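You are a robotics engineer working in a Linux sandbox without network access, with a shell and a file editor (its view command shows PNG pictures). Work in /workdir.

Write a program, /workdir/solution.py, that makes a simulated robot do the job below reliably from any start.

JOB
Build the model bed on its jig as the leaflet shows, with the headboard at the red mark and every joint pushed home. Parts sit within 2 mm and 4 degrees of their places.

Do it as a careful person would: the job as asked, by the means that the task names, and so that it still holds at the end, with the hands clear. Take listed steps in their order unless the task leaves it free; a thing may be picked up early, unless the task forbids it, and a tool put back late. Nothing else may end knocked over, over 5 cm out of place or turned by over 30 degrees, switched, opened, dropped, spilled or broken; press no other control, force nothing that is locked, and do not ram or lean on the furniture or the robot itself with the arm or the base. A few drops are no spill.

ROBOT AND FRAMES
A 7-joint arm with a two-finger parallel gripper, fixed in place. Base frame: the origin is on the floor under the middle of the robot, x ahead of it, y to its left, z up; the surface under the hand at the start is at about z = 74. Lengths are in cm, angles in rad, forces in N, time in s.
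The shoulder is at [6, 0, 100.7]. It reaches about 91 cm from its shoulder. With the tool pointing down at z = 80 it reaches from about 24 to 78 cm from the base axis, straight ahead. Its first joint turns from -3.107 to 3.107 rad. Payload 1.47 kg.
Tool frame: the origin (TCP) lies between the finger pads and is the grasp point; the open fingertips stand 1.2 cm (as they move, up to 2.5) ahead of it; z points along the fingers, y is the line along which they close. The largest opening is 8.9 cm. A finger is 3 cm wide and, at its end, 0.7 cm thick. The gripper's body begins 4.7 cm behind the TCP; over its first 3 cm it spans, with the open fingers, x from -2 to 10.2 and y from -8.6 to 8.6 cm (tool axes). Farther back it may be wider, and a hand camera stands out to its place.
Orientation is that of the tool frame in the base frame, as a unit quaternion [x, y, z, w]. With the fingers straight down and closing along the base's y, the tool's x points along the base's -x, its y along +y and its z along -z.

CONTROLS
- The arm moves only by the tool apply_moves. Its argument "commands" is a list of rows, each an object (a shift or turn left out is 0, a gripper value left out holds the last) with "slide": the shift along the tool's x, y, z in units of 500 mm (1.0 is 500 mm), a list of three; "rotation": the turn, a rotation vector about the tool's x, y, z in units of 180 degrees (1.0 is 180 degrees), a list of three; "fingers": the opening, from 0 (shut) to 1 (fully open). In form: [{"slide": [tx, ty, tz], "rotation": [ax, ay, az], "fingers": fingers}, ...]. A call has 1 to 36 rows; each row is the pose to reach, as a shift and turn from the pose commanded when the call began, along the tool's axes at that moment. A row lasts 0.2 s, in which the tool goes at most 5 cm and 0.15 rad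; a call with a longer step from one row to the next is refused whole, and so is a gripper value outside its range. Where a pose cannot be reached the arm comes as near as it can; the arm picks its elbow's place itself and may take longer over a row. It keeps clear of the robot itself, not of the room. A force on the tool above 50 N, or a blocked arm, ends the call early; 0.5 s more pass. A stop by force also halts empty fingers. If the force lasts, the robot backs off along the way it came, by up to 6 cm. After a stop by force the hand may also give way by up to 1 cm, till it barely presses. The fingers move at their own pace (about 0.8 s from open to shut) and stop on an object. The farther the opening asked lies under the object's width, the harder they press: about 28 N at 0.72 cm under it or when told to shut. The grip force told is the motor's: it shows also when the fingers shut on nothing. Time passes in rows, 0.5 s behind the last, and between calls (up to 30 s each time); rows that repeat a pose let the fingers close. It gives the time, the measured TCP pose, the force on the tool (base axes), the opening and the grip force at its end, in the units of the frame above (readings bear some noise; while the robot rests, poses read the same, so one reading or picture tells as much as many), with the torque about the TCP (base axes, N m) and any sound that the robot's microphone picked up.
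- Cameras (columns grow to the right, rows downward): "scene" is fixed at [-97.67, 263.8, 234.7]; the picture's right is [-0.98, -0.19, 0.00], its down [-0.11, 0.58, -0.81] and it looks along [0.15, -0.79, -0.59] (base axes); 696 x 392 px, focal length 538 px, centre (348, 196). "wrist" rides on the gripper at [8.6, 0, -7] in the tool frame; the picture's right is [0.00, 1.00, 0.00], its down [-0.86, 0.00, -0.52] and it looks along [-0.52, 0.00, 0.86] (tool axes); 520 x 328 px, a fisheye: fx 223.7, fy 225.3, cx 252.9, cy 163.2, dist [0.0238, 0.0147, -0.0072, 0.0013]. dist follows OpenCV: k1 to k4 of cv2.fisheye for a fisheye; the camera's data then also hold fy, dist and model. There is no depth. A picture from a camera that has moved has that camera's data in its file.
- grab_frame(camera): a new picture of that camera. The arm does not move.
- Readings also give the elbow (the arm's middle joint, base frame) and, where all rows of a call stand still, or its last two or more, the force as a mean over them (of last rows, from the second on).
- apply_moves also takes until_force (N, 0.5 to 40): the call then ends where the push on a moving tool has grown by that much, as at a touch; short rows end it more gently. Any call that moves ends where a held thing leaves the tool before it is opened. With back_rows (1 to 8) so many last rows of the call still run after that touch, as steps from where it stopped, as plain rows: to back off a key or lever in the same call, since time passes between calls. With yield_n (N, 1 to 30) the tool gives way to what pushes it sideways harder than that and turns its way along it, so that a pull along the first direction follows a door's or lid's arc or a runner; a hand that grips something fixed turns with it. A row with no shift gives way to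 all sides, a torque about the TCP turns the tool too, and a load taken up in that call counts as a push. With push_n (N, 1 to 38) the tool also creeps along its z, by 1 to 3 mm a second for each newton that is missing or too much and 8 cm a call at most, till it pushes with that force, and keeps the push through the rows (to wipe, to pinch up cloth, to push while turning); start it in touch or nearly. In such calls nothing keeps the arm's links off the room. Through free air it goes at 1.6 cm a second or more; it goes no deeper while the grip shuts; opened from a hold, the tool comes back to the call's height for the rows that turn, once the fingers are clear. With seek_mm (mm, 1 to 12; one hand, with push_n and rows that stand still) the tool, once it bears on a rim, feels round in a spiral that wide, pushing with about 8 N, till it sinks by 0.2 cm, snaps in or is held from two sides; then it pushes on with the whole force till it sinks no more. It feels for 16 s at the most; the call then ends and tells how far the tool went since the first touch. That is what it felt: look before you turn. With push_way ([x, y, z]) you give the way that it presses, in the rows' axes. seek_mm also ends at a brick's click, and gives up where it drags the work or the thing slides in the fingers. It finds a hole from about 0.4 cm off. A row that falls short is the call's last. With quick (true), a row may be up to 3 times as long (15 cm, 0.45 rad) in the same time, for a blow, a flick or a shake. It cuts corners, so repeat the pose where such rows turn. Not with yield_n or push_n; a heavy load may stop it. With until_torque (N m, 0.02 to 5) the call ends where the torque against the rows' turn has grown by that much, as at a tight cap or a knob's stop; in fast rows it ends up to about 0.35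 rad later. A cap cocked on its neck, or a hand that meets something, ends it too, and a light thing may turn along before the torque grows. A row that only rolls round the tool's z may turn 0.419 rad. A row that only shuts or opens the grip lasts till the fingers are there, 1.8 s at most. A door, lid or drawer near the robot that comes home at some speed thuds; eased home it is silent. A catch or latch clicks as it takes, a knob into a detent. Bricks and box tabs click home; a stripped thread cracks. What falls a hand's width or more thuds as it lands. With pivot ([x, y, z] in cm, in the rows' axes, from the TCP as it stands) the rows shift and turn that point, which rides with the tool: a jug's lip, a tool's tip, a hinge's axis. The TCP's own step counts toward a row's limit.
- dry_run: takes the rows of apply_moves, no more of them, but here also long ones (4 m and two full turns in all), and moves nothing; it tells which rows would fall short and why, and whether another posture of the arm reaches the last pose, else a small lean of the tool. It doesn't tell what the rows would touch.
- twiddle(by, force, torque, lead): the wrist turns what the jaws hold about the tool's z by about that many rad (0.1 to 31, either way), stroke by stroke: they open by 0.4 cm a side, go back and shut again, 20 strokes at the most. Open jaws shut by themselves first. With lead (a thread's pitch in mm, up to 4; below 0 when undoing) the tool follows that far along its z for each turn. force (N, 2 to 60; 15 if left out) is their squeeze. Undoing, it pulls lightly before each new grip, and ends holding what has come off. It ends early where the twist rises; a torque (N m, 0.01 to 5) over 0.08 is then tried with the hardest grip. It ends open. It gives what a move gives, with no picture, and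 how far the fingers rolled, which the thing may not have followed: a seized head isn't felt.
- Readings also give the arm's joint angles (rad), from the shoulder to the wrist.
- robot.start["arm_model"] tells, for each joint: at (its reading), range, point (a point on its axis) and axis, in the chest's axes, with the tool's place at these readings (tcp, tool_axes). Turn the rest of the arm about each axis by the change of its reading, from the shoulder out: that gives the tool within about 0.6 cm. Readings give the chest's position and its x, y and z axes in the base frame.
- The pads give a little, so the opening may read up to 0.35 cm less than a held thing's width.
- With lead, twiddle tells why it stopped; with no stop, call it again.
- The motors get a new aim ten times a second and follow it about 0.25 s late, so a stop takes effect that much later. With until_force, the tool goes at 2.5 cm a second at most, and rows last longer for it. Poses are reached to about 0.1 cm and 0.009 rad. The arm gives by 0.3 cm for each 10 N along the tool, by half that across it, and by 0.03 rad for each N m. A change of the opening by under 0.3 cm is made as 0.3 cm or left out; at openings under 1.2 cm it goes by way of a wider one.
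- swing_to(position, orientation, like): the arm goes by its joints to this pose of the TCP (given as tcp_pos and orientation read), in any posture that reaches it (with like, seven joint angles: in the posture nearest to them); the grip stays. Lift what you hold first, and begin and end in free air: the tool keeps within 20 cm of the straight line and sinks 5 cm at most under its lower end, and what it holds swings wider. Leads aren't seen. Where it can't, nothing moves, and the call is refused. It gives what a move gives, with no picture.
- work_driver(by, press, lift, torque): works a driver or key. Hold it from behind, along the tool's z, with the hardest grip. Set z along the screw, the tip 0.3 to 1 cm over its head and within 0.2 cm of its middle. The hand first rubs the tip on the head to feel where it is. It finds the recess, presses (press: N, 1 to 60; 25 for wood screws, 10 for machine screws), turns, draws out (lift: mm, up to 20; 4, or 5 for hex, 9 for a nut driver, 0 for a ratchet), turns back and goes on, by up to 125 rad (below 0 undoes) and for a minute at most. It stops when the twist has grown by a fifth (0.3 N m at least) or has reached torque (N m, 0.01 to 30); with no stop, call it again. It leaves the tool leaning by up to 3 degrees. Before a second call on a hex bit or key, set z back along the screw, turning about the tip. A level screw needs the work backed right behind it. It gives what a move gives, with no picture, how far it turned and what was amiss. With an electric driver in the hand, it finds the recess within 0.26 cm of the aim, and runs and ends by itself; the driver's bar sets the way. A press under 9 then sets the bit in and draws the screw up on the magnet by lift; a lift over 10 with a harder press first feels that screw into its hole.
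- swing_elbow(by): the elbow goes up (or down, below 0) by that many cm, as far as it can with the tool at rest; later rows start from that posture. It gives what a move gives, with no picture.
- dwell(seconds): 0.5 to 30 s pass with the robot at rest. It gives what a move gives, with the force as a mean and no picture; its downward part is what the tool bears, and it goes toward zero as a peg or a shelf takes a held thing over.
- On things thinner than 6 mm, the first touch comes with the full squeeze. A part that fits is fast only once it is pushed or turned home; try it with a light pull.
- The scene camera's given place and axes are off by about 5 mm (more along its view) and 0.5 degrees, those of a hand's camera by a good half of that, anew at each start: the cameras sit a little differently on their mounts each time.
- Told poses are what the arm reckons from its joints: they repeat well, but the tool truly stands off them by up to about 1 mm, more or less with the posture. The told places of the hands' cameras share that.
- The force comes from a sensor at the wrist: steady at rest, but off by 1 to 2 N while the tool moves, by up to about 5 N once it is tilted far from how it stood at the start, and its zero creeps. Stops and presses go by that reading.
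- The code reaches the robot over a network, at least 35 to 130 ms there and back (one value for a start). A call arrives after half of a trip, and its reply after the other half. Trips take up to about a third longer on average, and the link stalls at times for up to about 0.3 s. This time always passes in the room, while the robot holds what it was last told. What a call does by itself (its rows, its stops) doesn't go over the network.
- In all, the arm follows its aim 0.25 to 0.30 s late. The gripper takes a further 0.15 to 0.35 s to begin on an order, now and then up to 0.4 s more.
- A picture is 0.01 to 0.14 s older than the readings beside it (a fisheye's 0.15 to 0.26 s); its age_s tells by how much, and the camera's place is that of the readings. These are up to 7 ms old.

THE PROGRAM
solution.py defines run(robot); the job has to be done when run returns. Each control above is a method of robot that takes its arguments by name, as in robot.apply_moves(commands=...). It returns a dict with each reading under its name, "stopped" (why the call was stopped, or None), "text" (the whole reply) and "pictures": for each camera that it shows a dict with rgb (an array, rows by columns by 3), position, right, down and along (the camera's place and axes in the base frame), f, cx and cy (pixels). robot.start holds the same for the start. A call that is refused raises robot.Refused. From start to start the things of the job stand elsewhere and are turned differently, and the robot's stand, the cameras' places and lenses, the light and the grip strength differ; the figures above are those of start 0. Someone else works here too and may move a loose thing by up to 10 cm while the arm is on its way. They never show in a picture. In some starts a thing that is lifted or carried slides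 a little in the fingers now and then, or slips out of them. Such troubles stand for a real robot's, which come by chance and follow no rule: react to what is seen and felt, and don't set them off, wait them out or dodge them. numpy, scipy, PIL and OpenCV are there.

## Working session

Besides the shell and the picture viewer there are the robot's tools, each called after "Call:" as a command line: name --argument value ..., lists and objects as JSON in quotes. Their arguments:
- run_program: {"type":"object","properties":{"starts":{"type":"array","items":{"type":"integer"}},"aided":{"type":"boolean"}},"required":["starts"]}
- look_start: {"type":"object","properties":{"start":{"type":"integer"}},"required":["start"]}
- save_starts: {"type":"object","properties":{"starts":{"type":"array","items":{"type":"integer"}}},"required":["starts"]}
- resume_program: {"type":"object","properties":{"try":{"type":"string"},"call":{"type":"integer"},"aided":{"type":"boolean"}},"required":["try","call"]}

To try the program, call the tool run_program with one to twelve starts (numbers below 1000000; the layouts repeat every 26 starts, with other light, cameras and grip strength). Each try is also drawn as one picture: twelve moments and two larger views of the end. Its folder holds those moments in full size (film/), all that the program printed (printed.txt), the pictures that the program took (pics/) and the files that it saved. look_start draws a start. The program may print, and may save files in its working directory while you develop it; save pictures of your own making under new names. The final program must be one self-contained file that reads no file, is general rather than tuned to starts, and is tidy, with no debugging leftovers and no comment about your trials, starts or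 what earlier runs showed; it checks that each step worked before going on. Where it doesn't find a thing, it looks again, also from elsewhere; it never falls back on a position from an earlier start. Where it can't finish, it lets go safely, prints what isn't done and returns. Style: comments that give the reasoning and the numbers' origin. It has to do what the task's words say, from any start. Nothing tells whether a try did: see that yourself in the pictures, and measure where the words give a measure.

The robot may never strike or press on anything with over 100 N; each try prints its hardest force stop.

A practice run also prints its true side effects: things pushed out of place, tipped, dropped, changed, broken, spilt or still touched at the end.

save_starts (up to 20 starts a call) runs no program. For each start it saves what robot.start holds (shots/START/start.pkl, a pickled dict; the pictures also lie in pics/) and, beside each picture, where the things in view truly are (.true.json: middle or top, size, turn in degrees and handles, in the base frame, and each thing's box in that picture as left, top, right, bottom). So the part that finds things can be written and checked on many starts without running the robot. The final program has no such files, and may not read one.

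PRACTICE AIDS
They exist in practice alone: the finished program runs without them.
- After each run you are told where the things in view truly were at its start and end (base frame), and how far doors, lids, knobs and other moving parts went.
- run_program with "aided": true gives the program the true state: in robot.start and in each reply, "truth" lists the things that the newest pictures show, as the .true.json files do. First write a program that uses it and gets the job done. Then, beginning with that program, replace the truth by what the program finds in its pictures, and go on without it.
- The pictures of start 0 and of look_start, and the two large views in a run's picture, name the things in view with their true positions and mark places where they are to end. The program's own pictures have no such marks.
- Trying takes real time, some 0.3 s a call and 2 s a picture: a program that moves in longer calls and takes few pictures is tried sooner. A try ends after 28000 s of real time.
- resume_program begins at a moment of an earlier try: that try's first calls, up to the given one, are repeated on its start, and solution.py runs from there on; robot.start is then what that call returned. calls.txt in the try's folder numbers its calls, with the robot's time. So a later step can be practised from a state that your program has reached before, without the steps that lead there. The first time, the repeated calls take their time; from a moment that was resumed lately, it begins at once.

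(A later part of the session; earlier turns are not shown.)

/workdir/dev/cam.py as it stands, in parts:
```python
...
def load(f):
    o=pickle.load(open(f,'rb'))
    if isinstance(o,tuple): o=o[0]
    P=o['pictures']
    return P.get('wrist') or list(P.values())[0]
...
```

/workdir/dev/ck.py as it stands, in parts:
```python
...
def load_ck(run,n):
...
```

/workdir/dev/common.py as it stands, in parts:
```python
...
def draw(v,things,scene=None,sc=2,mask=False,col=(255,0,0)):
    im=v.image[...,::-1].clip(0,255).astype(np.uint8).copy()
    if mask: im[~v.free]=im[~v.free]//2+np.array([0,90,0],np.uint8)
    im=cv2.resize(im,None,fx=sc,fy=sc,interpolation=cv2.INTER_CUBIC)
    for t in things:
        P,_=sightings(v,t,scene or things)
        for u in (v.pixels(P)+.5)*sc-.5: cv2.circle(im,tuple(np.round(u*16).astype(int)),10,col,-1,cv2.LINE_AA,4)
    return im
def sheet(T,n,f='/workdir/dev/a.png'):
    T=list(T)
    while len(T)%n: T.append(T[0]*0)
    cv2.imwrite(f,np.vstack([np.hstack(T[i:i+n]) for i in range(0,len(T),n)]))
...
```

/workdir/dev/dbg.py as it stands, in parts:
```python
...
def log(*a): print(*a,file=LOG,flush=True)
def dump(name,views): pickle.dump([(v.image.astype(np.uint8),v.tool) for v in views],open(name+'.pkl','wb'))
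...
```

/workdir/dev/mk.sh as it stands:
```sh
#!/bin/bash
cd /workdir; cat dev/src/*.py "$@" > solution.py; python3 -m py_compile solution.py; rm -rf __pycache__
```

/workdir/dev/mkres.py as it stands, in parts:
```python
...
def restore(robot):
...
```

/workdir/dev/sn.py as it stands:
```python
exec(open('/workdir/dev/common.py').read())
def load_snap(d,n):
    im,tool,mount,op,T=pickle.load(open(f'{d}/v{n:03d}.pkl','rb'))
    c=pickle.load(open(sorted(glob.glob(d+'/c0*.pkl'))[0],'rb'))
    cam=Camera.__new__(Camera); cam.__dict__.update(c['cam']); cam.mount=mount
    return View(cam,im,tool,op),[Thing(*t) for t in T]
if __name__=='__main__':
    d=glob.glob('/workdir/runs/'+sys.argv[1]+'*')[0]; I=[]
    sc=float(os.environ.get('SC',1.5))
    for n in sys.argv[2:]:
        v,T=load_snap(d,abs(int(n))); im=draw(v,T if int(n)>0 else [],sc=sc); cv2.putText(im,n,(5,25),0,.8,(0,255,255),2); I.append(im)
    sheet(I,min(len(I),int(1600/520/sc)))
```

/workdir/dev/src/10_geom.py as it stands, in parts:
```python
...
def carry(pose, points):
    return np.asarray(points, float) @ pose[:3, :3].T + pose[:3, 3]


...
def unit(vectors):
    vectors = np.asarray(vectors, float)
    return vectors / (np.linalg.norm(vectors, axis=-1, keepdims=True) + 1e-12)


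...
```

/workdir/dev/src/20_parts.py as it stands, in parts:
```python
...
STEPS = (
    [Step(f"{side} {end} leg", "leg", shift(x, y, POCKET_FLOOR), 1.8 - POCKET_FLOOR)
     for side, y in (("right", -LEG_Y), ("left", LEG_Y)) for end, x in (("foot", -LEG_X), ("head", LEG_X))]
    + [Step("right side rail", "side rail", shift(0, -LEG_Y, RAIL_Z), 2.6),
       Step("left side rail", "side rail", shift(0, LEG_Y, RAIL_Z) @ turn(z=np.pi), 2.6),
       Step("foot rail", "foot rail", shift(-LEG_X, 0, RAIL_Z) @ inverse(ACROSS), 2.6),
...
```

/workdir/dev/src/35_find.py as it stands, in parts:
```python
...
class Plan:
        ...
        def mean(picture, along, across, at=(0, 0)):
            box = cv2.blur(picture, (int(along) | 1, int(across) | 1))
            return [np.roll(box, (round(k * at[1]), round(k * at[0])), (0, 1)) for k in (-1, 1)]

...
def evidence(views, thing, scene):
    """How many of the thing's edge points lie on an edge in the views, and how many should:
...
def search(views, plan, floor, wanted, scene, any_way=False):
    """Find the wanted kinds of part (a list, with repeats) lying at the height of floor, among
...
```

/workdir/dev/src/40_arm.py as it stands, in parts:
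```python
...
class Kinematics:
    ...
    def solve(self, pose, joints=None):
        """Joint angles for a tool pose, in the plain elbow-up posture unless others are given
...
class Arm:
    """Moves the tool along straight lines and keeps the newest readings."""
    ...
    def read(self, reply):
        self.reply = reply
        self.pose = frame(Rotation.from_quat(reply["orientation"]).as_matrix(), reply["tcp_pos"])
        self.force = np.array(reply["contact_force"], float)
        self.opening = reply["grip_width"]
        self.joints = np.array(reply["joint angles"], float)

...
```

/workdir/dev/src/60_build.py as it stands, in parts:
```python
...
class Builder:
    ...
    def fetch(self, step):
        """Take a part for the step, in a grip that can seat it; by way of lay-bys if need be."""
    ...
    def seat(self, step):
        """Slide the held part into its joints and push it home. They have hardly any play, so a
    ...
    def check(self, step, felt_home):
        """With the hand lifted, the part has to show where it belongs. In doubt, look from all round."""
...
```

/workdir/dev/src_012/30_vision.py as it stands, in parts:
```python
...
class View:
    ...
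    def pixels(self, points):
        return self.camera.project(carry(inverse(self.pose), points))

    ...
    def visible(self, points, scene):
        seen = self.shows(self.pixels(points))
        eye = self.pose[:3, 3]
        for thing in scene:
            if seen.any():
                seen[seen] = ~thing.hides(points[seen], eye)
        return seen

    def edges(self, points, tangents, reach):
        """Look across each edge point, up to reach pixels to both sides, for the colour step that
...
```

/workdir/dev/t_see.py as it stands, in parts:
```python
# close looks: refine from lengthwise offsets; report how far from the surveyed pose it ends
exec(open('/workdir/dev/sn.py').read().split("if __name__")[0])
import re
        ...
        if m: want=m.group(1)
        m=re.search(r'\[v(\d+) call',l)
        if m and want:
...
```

```bash
cd /workdir; ls runs/017_start12 | grep -v "^[cv][0-9]" ; sed -n 215,240p runs/017_start12/calls.txt | cut -c1-260; sed -n 210,228p runs/017_start12/log.txt | cut -c1-170
```

```text
calls.txt
film
film.png
log.txt
pics
printed.txt
room.npz
solution.py
survey.pkl
215 354.4 s apply_moves
216 356.0 s apply_moves
217 356.1 s grab_frame
218 361.0 s apply_moves
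219 361.0 s grab_frame
220 362.2 s apply_moves
221 364.0 s apply_moves
222 365.4 s apply_moves
223 365.5 s grab_frame
224 371.6 s apply_moves
225 371.7 s grab_frame
226 373.6 s apply_moves
227 375.1 s apply_moves
228 376.4 s apply_moves
229 378.0 s apply_moves
230 381.1 s apply_moves
231 381.1 s grab_frame
232 382.3 s apply_moves
233 384.1 s apply_moves
234 385.5 s apply_moves
235 385.6 s grab_frame
236 388.9 s apply_moves
237 390.0 s apply_moves
238 392.8 s apply_moves
239 393.8 s apply_moves
240 395.1 s apply_moves
   [v51 call 211]
  hand [-0.     0.004 -0.     0.001 -0.    -0.002] work [-0.06  -0.098  0.077] ev 55/63 5/5
  align 2 [ 0.01  -0.008  0.01  -0.    -0.002  0.005]
   <checkpoint hover call 213>
  lower stopped in row 8:  [-0.066 -0.048 -0.08  -0.    -0.     0.005] [-0.5 -0.1  0.7]
   [v52 call 217]
  measure slat 1 [-0.01  -0.    -0.089] 0.005 ev 101/114 10/10
slat 5 356.0
   <checkpoint step call 217>
  see slat True ev 111/114 10/10
   [v53 call 219]
 pick slat cost 3.9 tilt 0.75 moved [-0.006 -0.034  0.003] None w 1.61 28.3 [ 0.041 -0.035 -0.001]
  free [-0.145 -0.06   0.015] gain 3.0 True
   [v54 call 223]
  hand [ 0.021  0.064  0.001  0.001  0.001 -0.001] work [-0.023 -0.061  0.045] ev 70/72 5/10
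  free [-0.049 -0.048  0.005] gain 2.2 True
   [v55 call 225]
  hand [ 0.002  0.01  -0.003  0.001  0.    -0.   ] work [ 0.035  0.03  -0.067] ev 70/72 7/10
  lower stopped in row 5:  [ 0.06  -0.101 -0.016 -0.002 -0.001 -0.004] [-0.3  0.2  0.4]
```

```bash
cd /workdir; cat dev/mkres.py; python3 dev/mkres.py 017_start12 217; cat > dev/x_j.py <<'E'
TR=[]
_f=Arm.follow
def follow(self,poses,opening=None,**o):
    poses=list(poses)
    if o or len(poses)<4:
        w=_f(self,poses,opening,**o); TR.append((self.aim,self.pose,self.joints)); return w
    for i in range(0,len(poses),2):
        w=_f(self,poses[i:i+2],opening); TR.append((self.aim,self.pose,self.joints))
        if w: return w
Arm.follow=follow
def run(robot):
    b=restore(robot); TR.append((b.arm.aim,b.arm.pose,b.arm.joints))
    try:
        for step in STEPS[13:16]:
            b.fetch(step); b.check(step,b.seat(step))
    except Trouble as t: print(t)
    pickle.dump(TR,open('tr.pkl','wb'))
E
dev/mk.sh dev/dbg.py dev/state.py dev/x_j.py
```

```text
# usage: mkres.py run call  -> dev/state.py with restore(robot)
import sys,base64,zlib,pickle,glob,numpy as np
d=glob.glob('/workdir/runs/'+sys.argv[1])[0]
c=pickle.load(open(f'{d}/c{int(sys.argv[2]):04d}.pkl','rb')); room=dict(np.load(d+'/room.npz'))
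blob=base64.b64encode(zlib.compress(pickle.dumps((c,room)),9)).decode()
open('/workdir/dev/state.py','w').write(f'''
def restore(robot):
    import base64,zlib
    c,room=pickle.loads(zlib.decompress(base64.b64decode("{blob}")))
    b=Builder.__new__(Builder); T=lambda t:None if t is None else Thing(*t)
    b.robot=robot=Counted(robot); NC[0]={int(sys.argv[2])}
    b.jig=T(c['jig']); b.loose=[T(t) for t in c['loose']]; b.built={{next(q for q in STEPS if q.name==k):T(t) for k,t in c['built'].items()}}; b.held=T(c['held']); b.hold=c['hold']
    b.reseated=collections.Counter(); b.width=c.get('width'); b.lost_at=c.get('lost_at')
    a=b.arm=Arm.__new__(Arm); a.robot=robot; a.kinematics=Kinematics.__new__(Kinematics); a.kinematics.__dict__.update(c['kin']); a.read(c['reply']); a.aim=c['aim']
    b.camera=Camera.__new__(Camera); b.camera.__dict__.update(c['cam']); b.surveyed=c['surveyed']
    b.room=Room.__new__(Room); b.room.__dict__.update(room); b.planner=Planner(b.arm,b.room,b.jig)
    return b
''')
print(len(blob))
31292
```

Call:
resume_program --try "017_start12" --call 217

```text
start 12: the program ran to its end; ended at 414 s after 54 calls; force stops 0; side effects: bed slat5 is still touched; picture: runs/018_start12/film.png
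truly, at the start (base frame, cm): model leg middle [42.8, 36.6, 76.8], turned -140.0 degrees; model leg middle [41.9, 49.2, 76.8], turned 131.0 degrees; model leg middle [46.7, -13.2, 76.8], turned -117.0 degrees; model leg middle [41.8, -20.5, 76.8], turned -32.0 degrees; long side rail middle [42.5, 16.5, 75.3], turned 96.0 degrees; long side rail middle [47.6, 16.0, 75.3], turned -91.0 degrees; foot rail middle [57.4, -6.2, 75.3], turned 5.0 degrees; notched head rail middle [65.5, 30.8, 75.3], turned 177.0 degrees; centre beam middle [64.2, -10.4, 74.7], turned 0.0 degrees; model slat middle [64.9, -15.6, 74.5], turned 1.0 degrees; model slat middle [62.1, -20.3, 74.5], turned 0.0 degrees; model slat middle [73.0, -23.8, 74.5], turned -179.0 degrees; model slat middle [67.1, -31.9, 74.5], turned 34.0 degrees; model slat middle [73.1, 53.8, 74.5], turned 1.0 degrees; forked post middle [48.2, 51.1, 75.0], turned -4.0 degrees; forked post middle [47.9, -26.4, 75.0], turned 11.0 degrees
truly, at the end (base frame, cm): model leg middle [72.3, 1.1, 77.8], turned -180.0 degrees; model leg middle [55.3, 24.0, 77.8], turned 90.0 degrees; model leg middle [55.3, 1.0, 77.8], turned -90.0 degrees; model leg middle [72.3, 24.0, 77.8], turned 0.0 degrees; long side rail middle [72.3, 12.5, 79.3], turned 90.0 degrees; long side rail middle [55.3, 12.4, 79.3], turned -90.0 degrees; foot rail middle [63.8, 1.0, 79.3], turned 0.0 degrees; notched head rail middle [63.8, 24.0, 79.3], turned -180.0 degrees; centre beam middle [63.8, 12.5, 79.3], turned 90.0 degrees; model slat middle [63.8, 4.9, 80.5], turned 0.0 degrees; model slat middle [63.8, 8.7, 80.5], turned 0.0 degrees; model slat middle [63.8, 16.3, 80.5], turned -180.0 degrees; model slat middle [63.8, 12.5, 80.5], turned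 0.0 degrees; model slat middle [61.3, 11.9, 85.5], turned 0.0 degrees; forked post middle [48.2, 51.1, 75.0], turned -4.0 degrees; forked post middle [47.9, -26.4, 75.0], turned 11.0 degrees
the robot refused a move: it found no way there; nothing moved
```

```bash
cd /workdir; cat > dev/t_em.py <<'E'
exec(open('/workdir/dev/ck.py').read())
b=load_ck('017_start12',217); k=b.arm.kinematics
TR=pickle.load(open('runs/018_start12/tr.pkl','rb')); j=TR[0][2]; pj=j
for aim,pose,J in TR:
    j2=k.solve(pose,j); j=j if j2 is None else j2
    one=k.solve(pose,pj); pj=J
    print(pose[:3,3].round(0),J.round(2),'| em',j.round(1),'| 1step err',None if one is None else np.abs(one-J).max().round(2))
E
python3 dev/t_em.py | cut -c1-160
```

```text
[63. 16. 90.] [ 0.46  0.39 -0.19  1.78  0.04  0.83  0.25] | em [ 0.5  0.4 -0.2  1.8  0.   0.8  0.3] | 1step err 0.0
[63. 16. 90.] [ 0.46  0.39 -0.19  1.78  0.04  0.83  0.25] | em [ 0.5  0.4 -0.2  1.8  0.   0.8  0.3] | 1step err 0.0
[64. 22. 87.] [ 0.54  0.47 -0.18  1.79 -0.01  0.67  0.39] | em [ 0.5  0.5 -0.2  1.8 -0.   0.7  0.4] | 1step err 0.0
[65. 28. 85.] [ 0.65  0.55 -0.21  1.74 -0.08  0.56  0.55] | em [ 0.7  0.5 -0.2  1.7 -0.1  0.6  0.5] | 1step err 0.0
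[65. 33. 84.] [ 0.77  0.65 -0.26  1.66 -0.15  0.49  0.7 ] | em [ 0.8  0.7 -0.3  1.7 -0.2  0.5  0.7] | 1step err 0.0
[66. 39. 84.] [ 0.88  0.76 -0.33  1.53 -0.21  0.48  0.84] | em [ 0.9  0.8 -0.3  1.5 -0.2  0.5  0.8] | 1step err 0.0
[67. 45. 84.] [ 0.98  0.9  -0.39  1.35 -0.24  0.5   0.97] | em [ 1.   0.9 -0.4  1.3 -0.2  0.5  1. ] | 1step err 0.0
[67. 51. 84.] [ 1.03  1.07 -0.44  1.09 -0.26  0.56  1.07] | em [ 1.   1.1 -0.4  1.1 -0.3  0.6  1.1] | 1step err 0.0
[68. 54. 84.] [ 1.03  1.18 -0.46  0.9  -0.26  0.63  1.1 ] | em [ 1.   1.2 -0.5  0.9 -0.3  0.6  1.1] | 1step err 0.01
[68. 53. 84.] [ 1.03  1.18 -0.46  0.9  -0.26  0.63  1.1 ] | em [ 1.   1.2 -0.5  0.9 -0.3  0.6  1.1] | 1step err 0.0
[68. 54. 79.] [ 1.02  1.28 -0.48  0.86 -0.26  0.58  1.16] | em [ 1.   1.3 -0.5  0.9 -0.3  0.6  1.2] | 1step err 0.0
[68. 54. 77.] [ 1.01  1.33 -0.48  0.83 -0.26  0.57  1.17] | em [ 1.   1.3 -0.5  0.8 -0.3  0.6  1.2] | 1step err 0.0
[68. 54. 77.] [ 1.01  1.33 -0.48  0.83 -0.26  0.57  1.17] | em [ 1.   1.3 -0.5  0.8 -0.3  0.6  1.2] | 1step err 0.0
[68. 54. 80.] [ 1.02  1.25 -0.47  0.88 -0.26  0.59  1.14] | em [ 1.   1.2 -0.5  0.9 -0.3  0.6  1.1] | 1step err 0.0
[66. 48. 81.] [ 1.11  1.01 -0.54  1.35 -0.33  0.36  1.18] | em [ 1.1  1.  -0.5  1.4 -0.3  0.4  1.2] | 1step err 0.0
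[64. 42. 81.] [ 1.18  0.88 -0.63  1.64 -0.38  0.2   1.22] | em [ 1.2  0.9 -0.6  1.6 -0.4  0.2  1.2] | 1step err 0.0
[63. 36. 81.] [ 1.24  0.8  -0.73  1.88 -0.43  0.04  1.24] | em [ 1.2  0.8 -0.7  1.9 -0.4  0.   1.2] | 1step err 0.01
[61. 31. 86.] [ 1.31  0.61 -0.86  2.09 -0.49 -0.    1.18] | em [ 1.3  0.6 -0.9  2.1 -0.5 -0.   1.2] | 1step err 0.01
[60. 25. 86.] [ 1.38  0.56 -1.    2.26 -0.54 -0.13  1.16] | em [ 1.4  0.6 -1.   2.3 -0.6 -0.1  1.2] | 1step err 0.02
[58. 19. 86.] [ 1.43  0.51 -1.14  2.41 -0.57 -0.24  1.1 ] | em [ 1.4  0.5 -1.2  2.4 -0.6 -0.2  1.2] | 1step err 0.02
[57. 13. 86.] [ 1.42  0.47 -1.26  2.53 -0.6  -0.36  1.02] | em [ 1.4  0.5 -1.3  2.5 -0.7 -0.4  1.1] | 1step err 0.02
[55.  8. 86.] [ 1.37  0.45 -1.35  2.62 -0.69 -0.48  0.96] | em [ 1.4  0.5 -1.4  2.6 -0.7 -0.5  1. ] | 1step err 0.02
[53.  2. 86.] [ 1.24  0.4  -1.4   2.69 -0.77 -0.57  0.86] | em [ 1.2  0.4 -1.4  2.7 -0.8 -0.6  0.9] | 1step err 0.02
[52. -4. 86.] [ 0.99  0.4  -1.35  2.7  -0.9  -0.69  0.8 ] | em [ 1.   0.5 -1.4  2.7 -0.9 -0.7  0.9] | 1step err 0.01
[ 50. -10.  83.] [ 0.62  0.58 -1.17  2.66 -0.92 -0.93  0.74] | em [ 0.6  0.6 -1.2  2.7 -0.9 -0.9  0.8] | 1step err 0.02
[ 50. -10.  79.] [ 0.54  0.71 -1.04  2.65 -0.8  -1.03  0.69] | em [ 0.6  0.7 -1.1  2.6 -0.8 -1.   0.7] | 1step err 0.01
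[ 50. -10.  79.] [ 0.54  0.71 -1.04  2.65 -0.8  -1.03  0.69] | em [ 0.6  0.7 -1.1  2.6 -0.8 -1.   0.7] | 1step err 0.0
[ 50. -10.  77.] [ 0.5   0.79 -0.98  2.63 -0.74 -1.09  0.69] | em [ 0.5  0.8 -1.   2.6 -0.7 -1.1  0.7] | 1step err 0.01
[ 50. -10.  77.] [ 0.49  0.81 -0.96  2.63 -0.72 -1.1   0.68] | em [ 0.5  0.8 -1.   2.6 -0.7 -1.1  0.7] | 1step err 0.0
[ 50. -10.  77.] [ 0.49  0.81 -0.96  2.63 -0.72 -1.1   0.68] | em [ 0.5  0.8 -1.   2.6 -0.7 -1.1  0.7] | 1step err 0.0
[ 50. -10.  80.] [ 0.56  0.65 -1.07  2.66 -0.84 -0.98  0.7 ] | em [ 0.6  0.7 -1.1  2.7 -0.8 -1.   0.7] | 1step err 0.01
[ 50. -10.  84.] [ 0.67  0.49 -1.22  2.67 -0.98 -0.85  0.74] | em [ 0.7  0.5 -1.2  2.7 -1.  -0.9  0.8] | 1step err 0.01
[ 50. -10.  84.] [ 0.66  0.49 -1.22  2.67 -0.98 -0.85  0.74] | em [ 0.7  0.5 -1.2  2.7 -1.  -0.9  0.8] | 1step err 0.0
[ 50. -10.  84.] [ 0.66  0.49 -1.22  2.67 -0.98 -0.85  0.74] | em [ 0.7  0.5 -1.2  2.7 -1.  -0.9  0.8] | 1step err 0.0
[ 52. -10.  84.] [ 0.55  0.46 -1.11  2.28 -1.74 -0.61  1.51] | em [ 0.5  0.4 -1.1  2.3 -1.8 -0.6  1.5] | 1step err 0.08
[ 54. -10.  84.] [ 0.53  0.8  -1.17  1.84 -2.05 -0.96  2.05] | em [ 0.5  0.8 -1.1  1.8 -2.1 -0.9  2.1] | 1step err 0.01
[ 56. -10.  84.] [ 0.37  1.08 -1.15  1.36 -2.16 -1.31  2.33] | em [ 0.4  1.1 -1.1  1.4 -2.2 -1.3  2.4] | 1step err 0.0
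[ 56. -10.  84.] [ 0.37  1.08 -1.15  1.36 -2.16 -1.31  2.33] | em [ 0.4  1.1 -1.1  1.4 -2.2 -1.3  2.3] | 1step err 0.0
[ 56. -10.  84.] [ 0.37  1.08 -1.15  1.36 -2.16 -1.31  2.33] | em [ 0.4  1.1 -1.1  1.4 -2.2 -1.3  2.3] | 1step err 0.0
[ 56. -10.  78.] [ 0.35  1.15 -1.1   1.38 -2.11 -1.24  2.31] | em [ 0.3  1.1 -1.1  1.4 -2.1 -1.2  2.3] | 1step err 0.0
[ 56. -10.  77.] [ 0.35  1.17 -1.08  1.39 -2.09 -1.21  2.3 ] | em [ 0.3  1.1 -1.   1.4 -2.1 -1.2  2.3] | 1step err 0.0
[ 56. -10.  77.] [ 0.35  1.17 -1.08  1.39 -2.09 -1.21  2.3 ] | em [ 0.3  1.1 -1.   1.4 -2.1 -1.2  2.3] | 1step err 0.0
[ 56. -10.  82.] [ 0.36  1.1  -1.14  1.36 -2.14 -1.3   2.33] | em [ 0.3  1.1 -1.1  1.4 -2.2 -1.3  2.4] | 1step err 0.0
[57. -7. 85.] [ 0.41  1.08 -1.17  1.31 -2.16 -1.36  2.41] | em [ 0.4  1.1 -1.1  1.3 -2.2 -1.3  2.4] | 1step err 0.0
[58. -2. 85.] [ 0.48  1.11 -1.17  1.23 -2.14 -1.39  2.55] | em [ 0.5  1.1 -1.1  1.2 -2.2 -1.4  2.6] | 1step err 0.0
[60.  4. 86.] [ 0.52  1.16 -1.17  1.08 -2.12 -1.44  2.7 ] | em [ 0.5  1.1 -1.1  1.1 -2.2 -1.4  2.7] | 1step err 0.0
[61.  9. 86.] [ 0.49  1.25 -1.17  0.81 -2.08 -1.52  2.9 ] | em [ 0.5  1.2 -1.1  0.8 -2.1 -1.5  2.9] | 1step err 0.0
[62. 12. 86.] [ 0.39  1.35 -1.25  0.48 -1.95 -1.62  3.08] | em [ 0.5  1.2 -1.1  0.8 -2.1 -1.5  2.9] | 1step err None
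[61. 12. 88.] [ 0.41  1.32 -1.29  0.51 -1.93 -1.65  3.06] | em [ 0.5  1.2 -1.1  0.8 -2.1 -1.5  2.9] | 1step err None
```

```bash
cd /workdir; cat dev/t4.py; ls dev/*.pkl dev/*.py | tr '\n' ' '; cat shots/13/pics/000_scene.true.json | head -c 700
```

```text
exec(open('/workdir/dev/common.py').read())
class R: pass
def setup(s):
    F=[Thing(*k) for k in pickle.load(open(f'/workdir/dev/found{s}.pkl','rb'))]
    r=R(); r.start=pickle.load(open(f'/workdir/shots/{s}/start.pkl','rb'))
    if not os.path.exists(f'/workdir/dev/room{s}.npz'):
        cam,V=load_survey(s,'009')
        np.savez_compressed(f'/workdir/dev/room{s}.npz',**Room(Plan(V,*BENCH_AREA,74),F[0],F[1:]).__dict__)
    room=Room.__new__(Room); room.__dict__.update(dict(np.load(f'/workdir/dev/room{s}.npz')))
    return F,Planner(Arm(r),room,F[0])
def desc(g):
    tool=g.part@g.hold
    return f"tilt{np.arccos(-tool[2,2].clip(-1,1)):.2f} play{g.opening-g.width:.1f}"
if __name__=='__main__':
  for s in map(int,sys.argv[1:]):
    F,P=setup(s)
    out=[];t=time.time();loose=F[1:]
    for st in STEPS:
        seat=F[0].pose@st.seat
        C=[(P.first_grip(th,P.room.heights([f for f in F if f is not th]),st,0),th) for th in loose if th.kind==st.kind]
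        g,th=min(C,key=lambda c:c[0].cost if c[0] else 99)
        g=P.first_grip(th,P.room.heights([f for f in F if f is not th]),st)
        if g is None:
            H=P.room.heights([f for f in F if f is not th]); d=P.drag(th,H)
            if d:
                out.append(f'drag {d[1][:2]} tilt {np.arccos(-d[0][2,2]):.2f}'); th.pose=shift(*d[1])@th.pose; g=P.first_grip(th,H,st)
        if g is None: out.append(st.kind+':NONE'+str(th.centre[:2].round()))
        elif g.cost>1.5 or g.opening-g.width<.8: out.append(f"{st.kind[:9]}:{g.cost:.1f} {desc(g)}"+('' if g.goal is None else f"@{g.goal[0,3]:.0f},{g.goal[1,3]:.0f}"))
        th.pose=seat;loose.remove(th)
    print(s,round(time.time()-t),' | '.join(out),flush=True)
dev/cam.py dev/ck.py dev/common.py dev/dbg.py dev/dims.pkl dev/dims.py dev/fit0.py dev/found0.pkl dev/found1.pkl dev/found2.pkl dev/found3.pkl dev/found4.pkl dev/found5.pkl dev/found6.pkl dev/found7.pkl dev/found8.pkl dev/found9.pkl dev/kin.py dev/layouts.py dev/lib0.py dev/mkres.py dev/post.py dev/sn.py dev/state.py dev/sv.py dev/t.py dev/t.tmp.py dev/t2.py dev/t3.py dev/t4.py dev/t5.py dev/t6.py dev/t_em.py dev/t_j6.py dev/t_see.py dev/vw.py dev/x_drag.py dev/x_feel.py dev/x_j.py dev/x_run.py dev/x_survey.py {"time_s": 0.0, "things": [{"name": "model leg", "centre": [37.0, 46.4, 76.8], "size": [3.2, 3.2, 5.6], "yaw": 148.0, "tilt": 0, "foot_top_z": [74.0, 79.6], "box": [148, 217, 161, 229]}, {"name": "model leg", "centre": [38.6, 33.0, 76.8], "size": [3.2, 3.2, 5.6], "yaw": 159.0, "tilt": 0, "foot_top_z": [74.0, 79.6], "box": [149, 198, 162, 209]}, {"name": "model leg", "centre": [44.1, -14.1, 76.8], "size": [3.2, 3.2, 5.6], "yaw": 0.0, "tilt": 0, "foot_top_z": [74.0, 79.6], "box": [152, 140, 162, 150]}, {"name": "model leg", "centre": [37.9, -23.6, 76.8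], "size": [3.2, 3.2, 5.6], "yaw": 14.0, "tilt": 0, "foot_top_z": [74.0, 79.6], "box": [165, 128, 174, 139]}, {"name": "long side rail", "centre
```

```bash
cd /workdir; for s in 1 5 8; do grep -hE "^[a-z].* [0-9.]+$|lower|SEEK|measure|align" runs/017_start$s/log.txt | sed 's/stopped in row//' | python3 -c "
import sys
blocks=[];
for l in sys.stdin:
    if not l.startswith(' '): blocks.append([])
    if blocks: blocks[-1].append(l.rstrip()[:125])
for b in blocks:
    if any('SEEK' in l for l in b) and not 'leg' in b[0]: print('\n'.join(b))
"; done
```

```text
head rail 255.0
  align 1 [ 0.016  0.013 -0.061  0.002  0.001 -0.001]
  lower  12: [ 0.004 -0.042  0.789  0.004  0.007 -0.003] [-0.2 -0.6 -0.4]
  SEEK [ 0.191  0.041 -0.026 -0.002 -0.019 -0.007] [0.2 0.4 1.2] 282.3  3: it sank and bears again, or is held from two sides
  lower  4:  [ 0.181  0.041 -0.026 -0.002 -0.019 -0.007] [-0.1  0.1  0.9]
  measure head rail 1 [-0.062 -0.004 -0.064] 0.007 ev 113/132 49/74
slat 4 369.1
  align 2 [-0.012 -0.039  0.01   0.002  0.     0.002]
  lower  5:  [-0.083 -0.009  0.4    0.002  0.    -0.006] [-0.9 -0.5  0.2]
  SEEK [ 0.138  0.051 -0.159 -0.02   0.004 -0.012] [4.1 5.8 6.4] 405.6 None
  lower  4:  [ 0.117  0.022 -0.179 -0.02   0.008 -0.01 ] [ 0.1  0.4 -0.2]
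  measure slat 1 [-0.06  -0.013 -0.038] 0.006 ev 98/114 10/16
right post 451.5
  lower  5:  [-0.016 -0.006 -0.061 -0.001  0.002 -0.002] [0.1 0.8 0.3]
  align 1 [-0.049 -0.005  0.013 -0.002  0.005 -0.   ]
  lower  13: [-0.109 -0.056  0.363 -0.002  0.005 -0.   ] [0.1 0.1 0.1]
  SEEK [-0.049  0.071  0.004 -0.01   0.007 -0.   ] [-0.6  1.8  8.2] 512.3 None
  lower  4:  [-0.05   0.042  0.014 -0.008  0.009 -0.   ] [-0.3 -0.1  0.1]
  measure post 1 [-0.061  0.015 -0.215] 0.007 ev 141/176 41/60
foot rail 210.1
  align 1 [ 0.043 -0.043 -0.062 -0.001 -0.001 -0.001]
  lower  11: [ 0.051 -0.001  1.098 -0.001 -0.001 -0.001] [-0.6 -0.3  1. ]
  SEEK [-0.095 -0.073 -0.053 -0.001 -0.005 -0.001] [-0.3  0.1  0.8] 231.3  3: it sank and bears again, or is held from two si
  lower  3:  [-0.075 -0.073 -0.053 -0.001 -0.005 -0.001] [0.2 0.  0. ]
  measure foot rail 1 [-0.044 -0.012 -0.053] 0.006 ev 117/146 19/22
head rail 235.7
  align 2 [-0.048  0.079  0.059  0.002  0.005  0.002]
  lower  12: [-0.064  0.028  0.738  0.002  0.007 -0.   ] [-0.3  0.   0.2]
  SEEK [ 0.098  0.003 -0.07  -0.    -0.013  0.002] [0.4 0.3 0.5] 257.6  3: it sank and bears again, or is held from two sides
  lower  4:  [-0.009  0.013 -0.071 -0.    -0.011  0.002] [-0.4 -0.2  0.5]
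  measure head rail 1 [-0.008  0.002 -0.064] 0.010 ev 115/142 46/54
slat 3 322.0
  align 1 [-0.041  0.02  -0.016  0.     0.006 -0.004]
  lower  7:  [-0.1   -0.052  0.156 -0.004  0.016 -0.001] [ 0.2 -0.3 -0.2]
  SEEK [-0.157 -0.208 -0.228  0.005 -0.006  0.006] [-10.1  -6.9  10.2] 354.9 None
  lower  4:  [-0.143 -0.192 -0.238  0.007 -0.004  0.004] [-3.1 -1.   1.7]
  measure slat 1 [0.02  0.04  0.021] 0.004 ev 104/114 10/10
right post 447.5
  lower  5:  [-0.007  0.014 -0.157  0.     0.002 -0.006] [0.4 0.1 0.5]
  align 2 [-0.04   0.021  0.042  0.     0.006 -0.006]
  lower  13: [-0.06   0.063  0.352  0.002  0.006 -0.006] [-0.4  0.  -0.3]
  SEEK [-0.056  0.249 -0.159 -0.007  0.028  0.001] [3.7 3.1 5.5] 506.4 None
  lower  5:  [-0.056  0.231 -0.16  -0.005  0.028  0.003] [0.  0.3 0.7]
  measure post 1 [-0.13  -0.033 -0.218] 0.004 ev 118/182 53/62
left post 510.7
  lower  5:  [ 0.024 -0.058  0.047  0.002  0.002 -0.   ] [-0.8  0.1  1. ]
  align 1 [ 0.011  0.008  0.005 -0.    -0.002  0.   ]
  lower  13: [ 0.07  -0.062  0.215 -0.    -0.002  0.   ] [-0.1 -0.4 -0.2]
  SEEK [ 0.225 -0.022 -0.374 -0.    -0.012 -0.014] [-1.2 -0.9  9. ] 568.5 None
  lower  4:  [ 0.154 -0.051 -0.375  0.002 -0.008 -0.012] [-0.4 -0.4  1.2]
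  measure post 1 [-0.102 -0.007 -0.121] 0.005 ev 151/184 53/64
plank 1 572.6
  align 2 [-0.045  0.055 -0.053  0.003  0.003  0.   ]
  lower  36: [-0.003  0.015  0.217  0.003 -0.001  0.   ] [-0.6 -0.3  1.3]
  SEEK [ 0.162  0.292  0.221 -0.018  0.017 -0.01 ] [6.3 6.1 5.9] 612.3 None
  lower  4:  [ 0.122  0.246  0.201 -0.02   0.017 -0.008] [0.8 0.8 0.5]
  align 2 [-0.05   0.001  0.087 -0.002  0.003  0.004]
  lower  6:  [-0.103 -0.096  0.209 -0.004  0.007 -0.   ] [ 0.1 -0.4  0.6]
  SEEK [ 0.031 -0.192  0.099 -0.005  0.009  0.012] [-1.7 -1.3  7.6] 636.1 None
  lower  4:  [ 0.013 -0.148  0.128 -0.007  0.005  0.018] [-0.3 -0.5  2. ]
  measure cherry plank 1 [-0.019  0.014  0.017] 0.003 ev 89/111 11/14
right post 449.2
  lower  5:  [ 0.038 -0.089  0.061  0.003 -0.002  0.002] [ 0.6 -0.6  0.8]
  align 1 [ 0.    -0.037  0.018  0.     0.002 -0.001]
  lower  13: [ 0.082  0.033  0.258  0.    -0.002 -0.001] [-0.3 -0.4 -0.2]
  SEEK [ 0.08  -0.038 -0.152 -0.002  0.002  0.001] [ 0.1 -0.1  0.1] 496.7  3: it sank and bears again, or is held from two si
  lower  4:  [ 0.059 -0.049 -0.152 -0.004  0.004  0.001] [ 0.  -0.2  0.3]
  measure post 1 [-0.023  0.022 -0.066] 0.009 ev 134/172 44/61
```

```bash
cd /workdir; for s in 1 4 5 8 10 12; do grep -hE "^[a-z].* [0-9.]+$|lower|SEEK|measure|hand" runs/017_start$s/log.txt | sed 's/stopped in row//' | python3 -c "
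import sys
blocks=[];
for l in sys.stdin:
    if not l.startswith(' '): blocks.append([])
    if blocks: blocks[-1].append(l.rstrip()[:100])
for b in blocks[1:5:2]:
    print('\n'.join(b[:1]+b[2:]))
"; done | cut -c1-100 | head -80
```

```text
right foot leg 45.6
  hand [-0.004  0.014  0.007 -0.001  0.    -0.   ] work [-0.031 -0.008  0.006] ev 59/86 39/56
  lower  8:  [-0.045 -0.019  0.019  0.005  0.002  0.004] [-0.2 -0.6 -0.3]
  measure leg 1 [-0.022 -0.017 -0.105] 0.020 ev 94/119 55/68
left foot leg 117.8
right foot leg 47.3
  hand [ 0.    -0.016 -0.007  0.     0.001  0.001] work [-0.019  0.018  0.001] ev 62/86 33/55
  lower  6:  [ 0.027  0.046  0.51   0.005 -0.001  0.004] [-0.8  0.   0.4]
  SEEK [-0.014  0.207 -0.19  -0.001 -0.005  0.002] [0.3 0.  0.7] 93.1  3: it sank and bears again, o
  lower  4:  [ 0.006  0.177 -0.19   0.001 -0.005  0.002] [-0.7 -0.3  1. ]
  measure leg 1 [-0.142  0.008 -0.246] 0.009 ev 98/122 55/68
left foot leg 123.3
  hand [-0.023  0.004 -0.008  0.002  0.001 -0.   ] work [-0.018  0.017  0.022] ev 60/86 37/56
  lower  5:  [ 0.062 -0.013  0.514 -0.001  0.001  0.004] [-0.5 -0.1  0.7]
  SEEK [-0.048  0.148 -0.186 -0.007  0.001  0.004] [-0.7  0.3  1.1] 144.1  3: it sank and bears agai
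  lower  3:  [-0.048  0.098 -0.186 -0.007  0.001  0.004] [-0.4  0.1 -0.1]
  measure leg 1 [-0.046  0.012 -0.116] 0.015 ev 86/122 50/69
right foot leg 45.8
  hand [-0.    -0.005  0.002 -0.001  0.001 -0.001] work [-0.066 -0.011  0.053] ev 63/88 39/55
  lower  9:  [ 0.032  0.021 -0.077  0.003 -0.004 -0.004] [-0.1 -0.1  0.9]
  measure leg 1 [-0.07   0.01  -0.194] 0.009 ev 102/124 59/74
left foot leg 112.9
  hand [-0.007 -0.003 -0.006  0.002  0.    -0.   ] work [-0.028 -0.005  0.047] ev 61/86 40/55
  lower  5:  [ 0.03  -0.004  0.628 -0.001  0.002  0.003] [-0.6  0.1  0.2]
  SEEK [ 0.009  0.137 -0.052 -0.005  0.    -0.001] [ 1.  -0.2  0.9] 134.2  3: it sank and bears agai
  lower  3:  [ 0.009  0.137 -0.052 -0.005  0.    -0.001] [ 0.  -0.1  0.9]
  measure leg 1 [-0.092  0.017 -0.141] 0.007 ev 93/122 57/68
right foot leg 44.1
  hand [-0.006  0.032 -0.009  0.004  0.001 -0.   ] work [-0.043 -0.01   0.001] ev 65/85 42/56
  lower  6:  [-0.047  0.046  0.526  0.002  0.001 -0.001] [-0.6 -0.7 -0.3]
  SEEK [-0.044  0.042 -0.106 -0.018  0.011 -0.015] [-1.3 -3.2  8.1] 106.0 None
  lower  3:  [-0.044  0.042 -0.116 -0.018  0.011 -0.015] [ 0.  -0.7  0.5]
  measure leg 1 [-0.078  0.001 -0.157] 0.023 ev 97/120 58/68
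left foot leg 136.8
  hand [-0.003 -0.007 -0.003  0.002  0.     0.002] work [-0.03  -0.009  0.016] ev 61/86 40/56
  lower  5:  [ 0.002  0.001  0.605 -0.006  0.004 -0.004] [ 0.1 -0.4  0. ]
  SEEK [ 0.011  0.11  -0.074 -0.004  0.001  0.01 ] [-0.1 -0.2  1. ] 157.7  3: it sank and bears agai
  lower  3:  [ 0.011  0.1   -0.074 -0.002  0.001  0.01 ] [-0.1 -0.5  0.9]
  measure leg 1 [-0.097  0.008 -0.177] 0.010 ev 102/120 54/68
survey 20
right head leg 167.9
  hand [ 0.006  0.    -0.003  0.001  0.001  0.001] work [-0.076 -0.012  0.037] ev 60/85 43/55
  lower  5:  [ 0.024  0.018  0.504  0.002 -0.002 -0.002] [ 0.  -0.3  0.1]
  SEEK [ 0.015  0.031 -0.078 -0.016  0.006 -0.   ] [-4.  -6.9  9.9] 204.3 None
  lower  3:  [ 0.006  0.041 -0.098 -0.016  0.006 -0.   ] [-0.5 -0.7  0.5]
  measure leg 1 [ 0.     0.008 -0.103] 0.018 ev 96/118 59/68
right foot leg 44.0
  hand [ 0.003  0.012  0.007 -0.     0.    -0.   ] work [-0.082 -0.014 -0.029] ev 61/86 37/54
  lower  9:  [-0.03   0.044 -0.042  0.003 -0.006 -0.003] [-0.2 -0.1  0.9]
  measure leg 1 [-0.068 -0.004 -0.203] 0.008 ev 103/122 55/68
left foot leg 115.9
  hand [ 0.002  0.004 -0.005  0.002  0.001 -0.   ] work [-0.053 -0.017  0.02 ] ev 62/86 41/55
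  lower  5:  [ 0.018 -0.077  0.625  0.001 -0.002 -0.001] [-0.2 -0.2  0.2]
  SEEK [ 0.008  0.143 -0.105 -0.001 -0.002 -0.003] [-0.3 -0.3  0.2] 138.2  3: it sank and bears agai
  lower  3:  [ 0.028  0.103 -0.105 -0.001 -0.002 -0.001] [-0.2  0.   0.3]
  measure leg 1 [-0.075  0.015 -0.199] 0.008 ev 95/122 57/68
```

```bash
cd /workdir; cat > dev/t_res.py <<'E'
# mean residual (cm, along the image normal) for each straight edge of a kind, over snaps; pose kept as in the snap
exec(open('/workdir/dev/sn.py').read().split("if __name__")[0])
import re
kind=sys.argv[1]; tag=sys.argv[2]; R=collections.defaultdict(list); ims=[]
for d in sorted(glob.glob('/workdir/runs/017_*')):
    L=open(d+'/log.txt').read().split('\n')
    for i,l in enumerate(L):
        m=re.search(r'\[v(\d+) call',l)
        if not m: continue
        if tag=='see' and not any(x.startswith(f'  see {kind} True') for x in L[i-1:i]): continue
        if tag=='seat' and not L[i+1].startswith(f'  measure {kind}'): continue
        v,T=load_snap(d,int(m.group(1))); t=T[0] if tag=='see' else T[-1]
        if len(ims)<4 and i%2:
            c=v.pixels(t.centre).astype(int); im=draw(v,[t],T,sc=5); a=draw(v,[],T,sc=5)
            f=lambda im:cv2.getRectSubPix(im,(400,520),tuple((c*5.).tolist())); ims.append(np.vstack([f(im),f(a)]))
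        # turn the model so that its +x faces the camera
        S=max(t.shape.symmetries,key=lambda s:(t.pose@s)[:3,0]@(v.pose[:3,3]-t.centre)); t.pose=t.pose@S
        seen=v.visible(carry(t.pose,t.shape.points),T); P=t.shape.points[seen]; D=t.shape.tangents[seen]
        W=carry(t.pose,P); f,off,cl=v.edges(W,D@t.pose[:3,:3].T,3)
        for p,dd,w,ff,c in zip(P,D,W,f,cl):
            a=dd.argmax(); key=('xyz'[a],)+tuple(np.round(np.delete(p,a),2))
            # as a shift of the edge in the first other axis
            o=[k for k in range(3) if k!=a]; px=v.pixels(w); e=unit(v.pixels(w+.01*t.pose[:3,a])-px); n=e[::-1]*(-1,1)
            s=[(v.pixels(w+.01*t.pose[:3,k])-px)@n/.01 for k in o]
            sg=np.sign(s[0]); R[key].append((sg*(ff-px)@n,c,sg*s[0],sg*s[1]))
for k in sorted(R):
    r=np.array(R[k])
    if len(r)>30: print(k,len(r),'px %.2f sd %.2f clar %.2f  px/cm %.1f %.1f'%(np.median(r[:,0]),r[:,0].std(),r[:,1].mean(),r[:,2].mean(),r[:,3].mean()))
sheet(ims,4)
E
python3 dev/t_res.py leg seat;echo; python3 dev/t_res.py leg see
```

```text
('x', np.float64(-1.6), np.float64(5.6)) 144 px 0.13 sd 0.29 clar 0.99  px/cm 13.7 -1.7
('x', np.float64(-0.64), np.float64(3.0)) 144 px -0.27 sd 0.73 clar 0.99  px/cm 12.2 -0.6
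('x', np.float64(-0.64), np.float64(5.6)) 144 px 0.63 sd 0.68 clar 0.95  px/cm 13.9 -0.8
('x', np.float64(0.64), np.float64(3.0)) 144 px -0.12 sd 0.67 clar 0.98  px/cm 12.2 0.4
('x', np.float64(0.64), np.float64(5.6)) 144 px -0.46 sd 0.59 clar 0.95  px/cm 13.9 0.5
('x', np.float64(1.6), np.float64(5.6)) 144 px -0.29 sd 0.32 clar 0.95  px/cm 13.8 1.5
('y', np.float64(-1.6), np.float64(3.0)) 96 px 0.57 sd 0.37 clar 1.00  px/cm 10.0 -6.3
('y', np.float64(-1.6), np.float64(5.6)) 144 px 0.41 sd 0.67 clar 0.96  px/cm 10.6 -7.9
('y', np.float64(-0.64), np.float64(5.6)) 144 px 0.13 sd 0.49 clar 0.97  px/cm 11.4 -7.7
('y', np.float64(0.64), np.float64(5.6)) 144 px 0.07 sd 0.36 clar 1.00  px/cm 12.4 -7.2
('y', np.float64(1.6), np.float64(3.0)) 96 px -0.16 sd 0.39 clar 0.98  px/cm 11.8 -5.0
('y', np.float64(1.6), np.float64(5.6)) 144 px -0.07 sd 0.67 clar 0.75  px/cm 13.1 -6.7
('z', np.float64(-1.6), np.float64(-0.64)) 216 px 0.14 sd 0.42 clar 1.00  px/cm 0.9 -12.4
('z', np.float64(-1.6), np.float64(0.64)) 216 px 0.06 sd 0.43 clar 0.99  px/cm 0.6 12.4
('z', np.float64(-0.64), np.float64(-1.6)) 187 px -0.36 sd 0.38 clar 1.00  px/cm 2.4 -12.6
('z', np.float64(-0.64), np.float64(-0.64)) 216 px -0.48 sd 0.76 clar 0.99  px/cm 1.1 -12.7
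('z', np.float64(-0.64), np.float64(0.64)) 216 px -0.52 sd 0.75 clar 0.99  px/cm 0.7 12.8
('z', np.float64(-0.64), np.float64(1.6)) 187 px -0.35 sd 0.32 clar 0.99  px/cm 2.1 12.7
('z', np.float64(0.64), np.float64(-0.64)) 216 px -0.09 sd 0.89 clar 0.92  px/cm 1.3 -13.2
('z', np.float64(0.64), np.float64(0.64)) 216 px -0.10 sd 0.62 clar 0.91  px/cm 0.9 13.2
('z', np.float64(1.6), np.float64(-1.6)) 408 px -0.17 sd 0.46 clar 0.91  px/cm 3.1 -12.4
('z', np.float64(1.6), np.float64(-0.64)) 216 px -0.30 sd 0.70 clar 0.97  px/cm 1.5 -13.5
('z', np.float64(1.6), np.float64(0.64)) 216 px -0.64 sd 0.54 clar 0.96  px/cm 1.0 13.6
('z', np.float64(1.6), np.float64(1.6)) 408 px -0.20 sd 0.42 clar 0.98  px/cm 2.7 12.5

('x', np.float64(-1.6), np.float64(5.6)) 144 px 0.06 sd 0.55 clar 0.90  px/cm 13.7 -1.7
('x', np.float64(-0.64), np.float64(3.0)) 144 px 0.13 sd 0.99 clar 0.94  px/cm 12.2 -0.5
('x', np.float64(-0.64), np.float64(5.6)) 144 px 0.49 sd 0.71 clar 0.95  px/cm 13.8 -0.7
('x', np.float64(0.64), np.float64(3.0)) 144 px 0.08 sd 0.73 clar 0.95  px/cm 12.2 0.4
('x', np.float64(0.64), np.float64(5.6)) 144 px -0.40 sd 0.64 clar 0.96  px/cm 13.9 0.6
('x', np.float64(1.6), np.float64(5.6)) 144 px -0.04 sd 0.43 clar 0.95  px/cm 13.7 1.5
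('y', np.float64(-1.6), np.float64(3.0)) 96 px 0.53 sd 0.37 clar 0.96  px/cm 9.9 -6.3
('y', np.float64(-1.6), np.float64(5.6)) 144 px 0.19 sd 0.42 clar 0.95  px/cm 10.6 -7.9
('y', np.float64(-0.64), np.float64(5.6)) 144 px 0.21 sd 0.45 clar 0.94  px/cm 11.3 -7.7
('y', np.float64(0.64), np.float64(5.6)) 144 px -0.11 sd 0.55 clar 0.93  px/cm 12.3 -7.2
('y', np.float64(1.6), np.float64(0.0)) 239 px 0.02 sd 0.48 clar 0.91  px/cm 10.4 -3.8
('y', np.float64(1.6), np.float64(3.0)) 96 px -0.33 sd 0.61 clar 0.96  px/cm 11.7 -5.1
('y', np.float64(1.6), np.float64(5.6)) 144 px -0.06 sd 0.88 clar 0.63  px/cm 13.0 -6.7
('z', np.float64(-1.6), np.float64(-0.64)) 216 px 0.06 sd 0.60 clar 0.95  px/cm 0.9 -12.3
('z', np.float64(-1.6), np.float64(0.64)) 216 px 0.03 sd 0.54 clar 0.96  px/cm 0.7 12.4
('z', np.float64(-0.64), np.float64(-1.6)) 187 px -0.23 sd 0.38 clar 0.96  px/cm 2.3 -12.6
('z', np.float64(-0.64), np.float64(-0.64)) 216 px -0.53 sd 1.06 clar 0.94  px/cm 1.0 -12.7
('z', np.float64(-0.64), np.float64(0.64)) 216 px -0.34 sd 0.86 clar 0.95  px/cm 0.8 12.7
('z', np.float64(-0.64), np.float64(1.6)) 187 px -0.20 sd 0.60 clar 0.96  px/cm 2.1 12.6
('z', np.float64(0.64), np.float64(-0.64)) 216 px -0.11 sd 0.65 clar 0.96  px/cm 1.2 -13.2
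('z', np.float64(0.64), np.float64(0.64)) 216 px -0.01 sd 0.56 clar 0.96  px/cm 0.9 13.2
('z', np.float64(1.6), np.float64(-1.6)) 453 px -0.14 sd 0.40 clar 0.88  px/cm 3.0 -12.3
('z', np.float64(1.6), np.float64(-0.64)) 216 px -0.89 sd 0.64 clar 0.95  px/cm 1.4 -13.5
('z', np.float64(1.6), np.float64(0.64)) 216 px -0.60 sd 0.57 clar 0.96  px/cm 1.1 13.5
('z', np.float64(1.6), np.float64(1.6)) 456 px -0.13 sd 0.39 clar 0.95  px/cm 2.7 12.3
```

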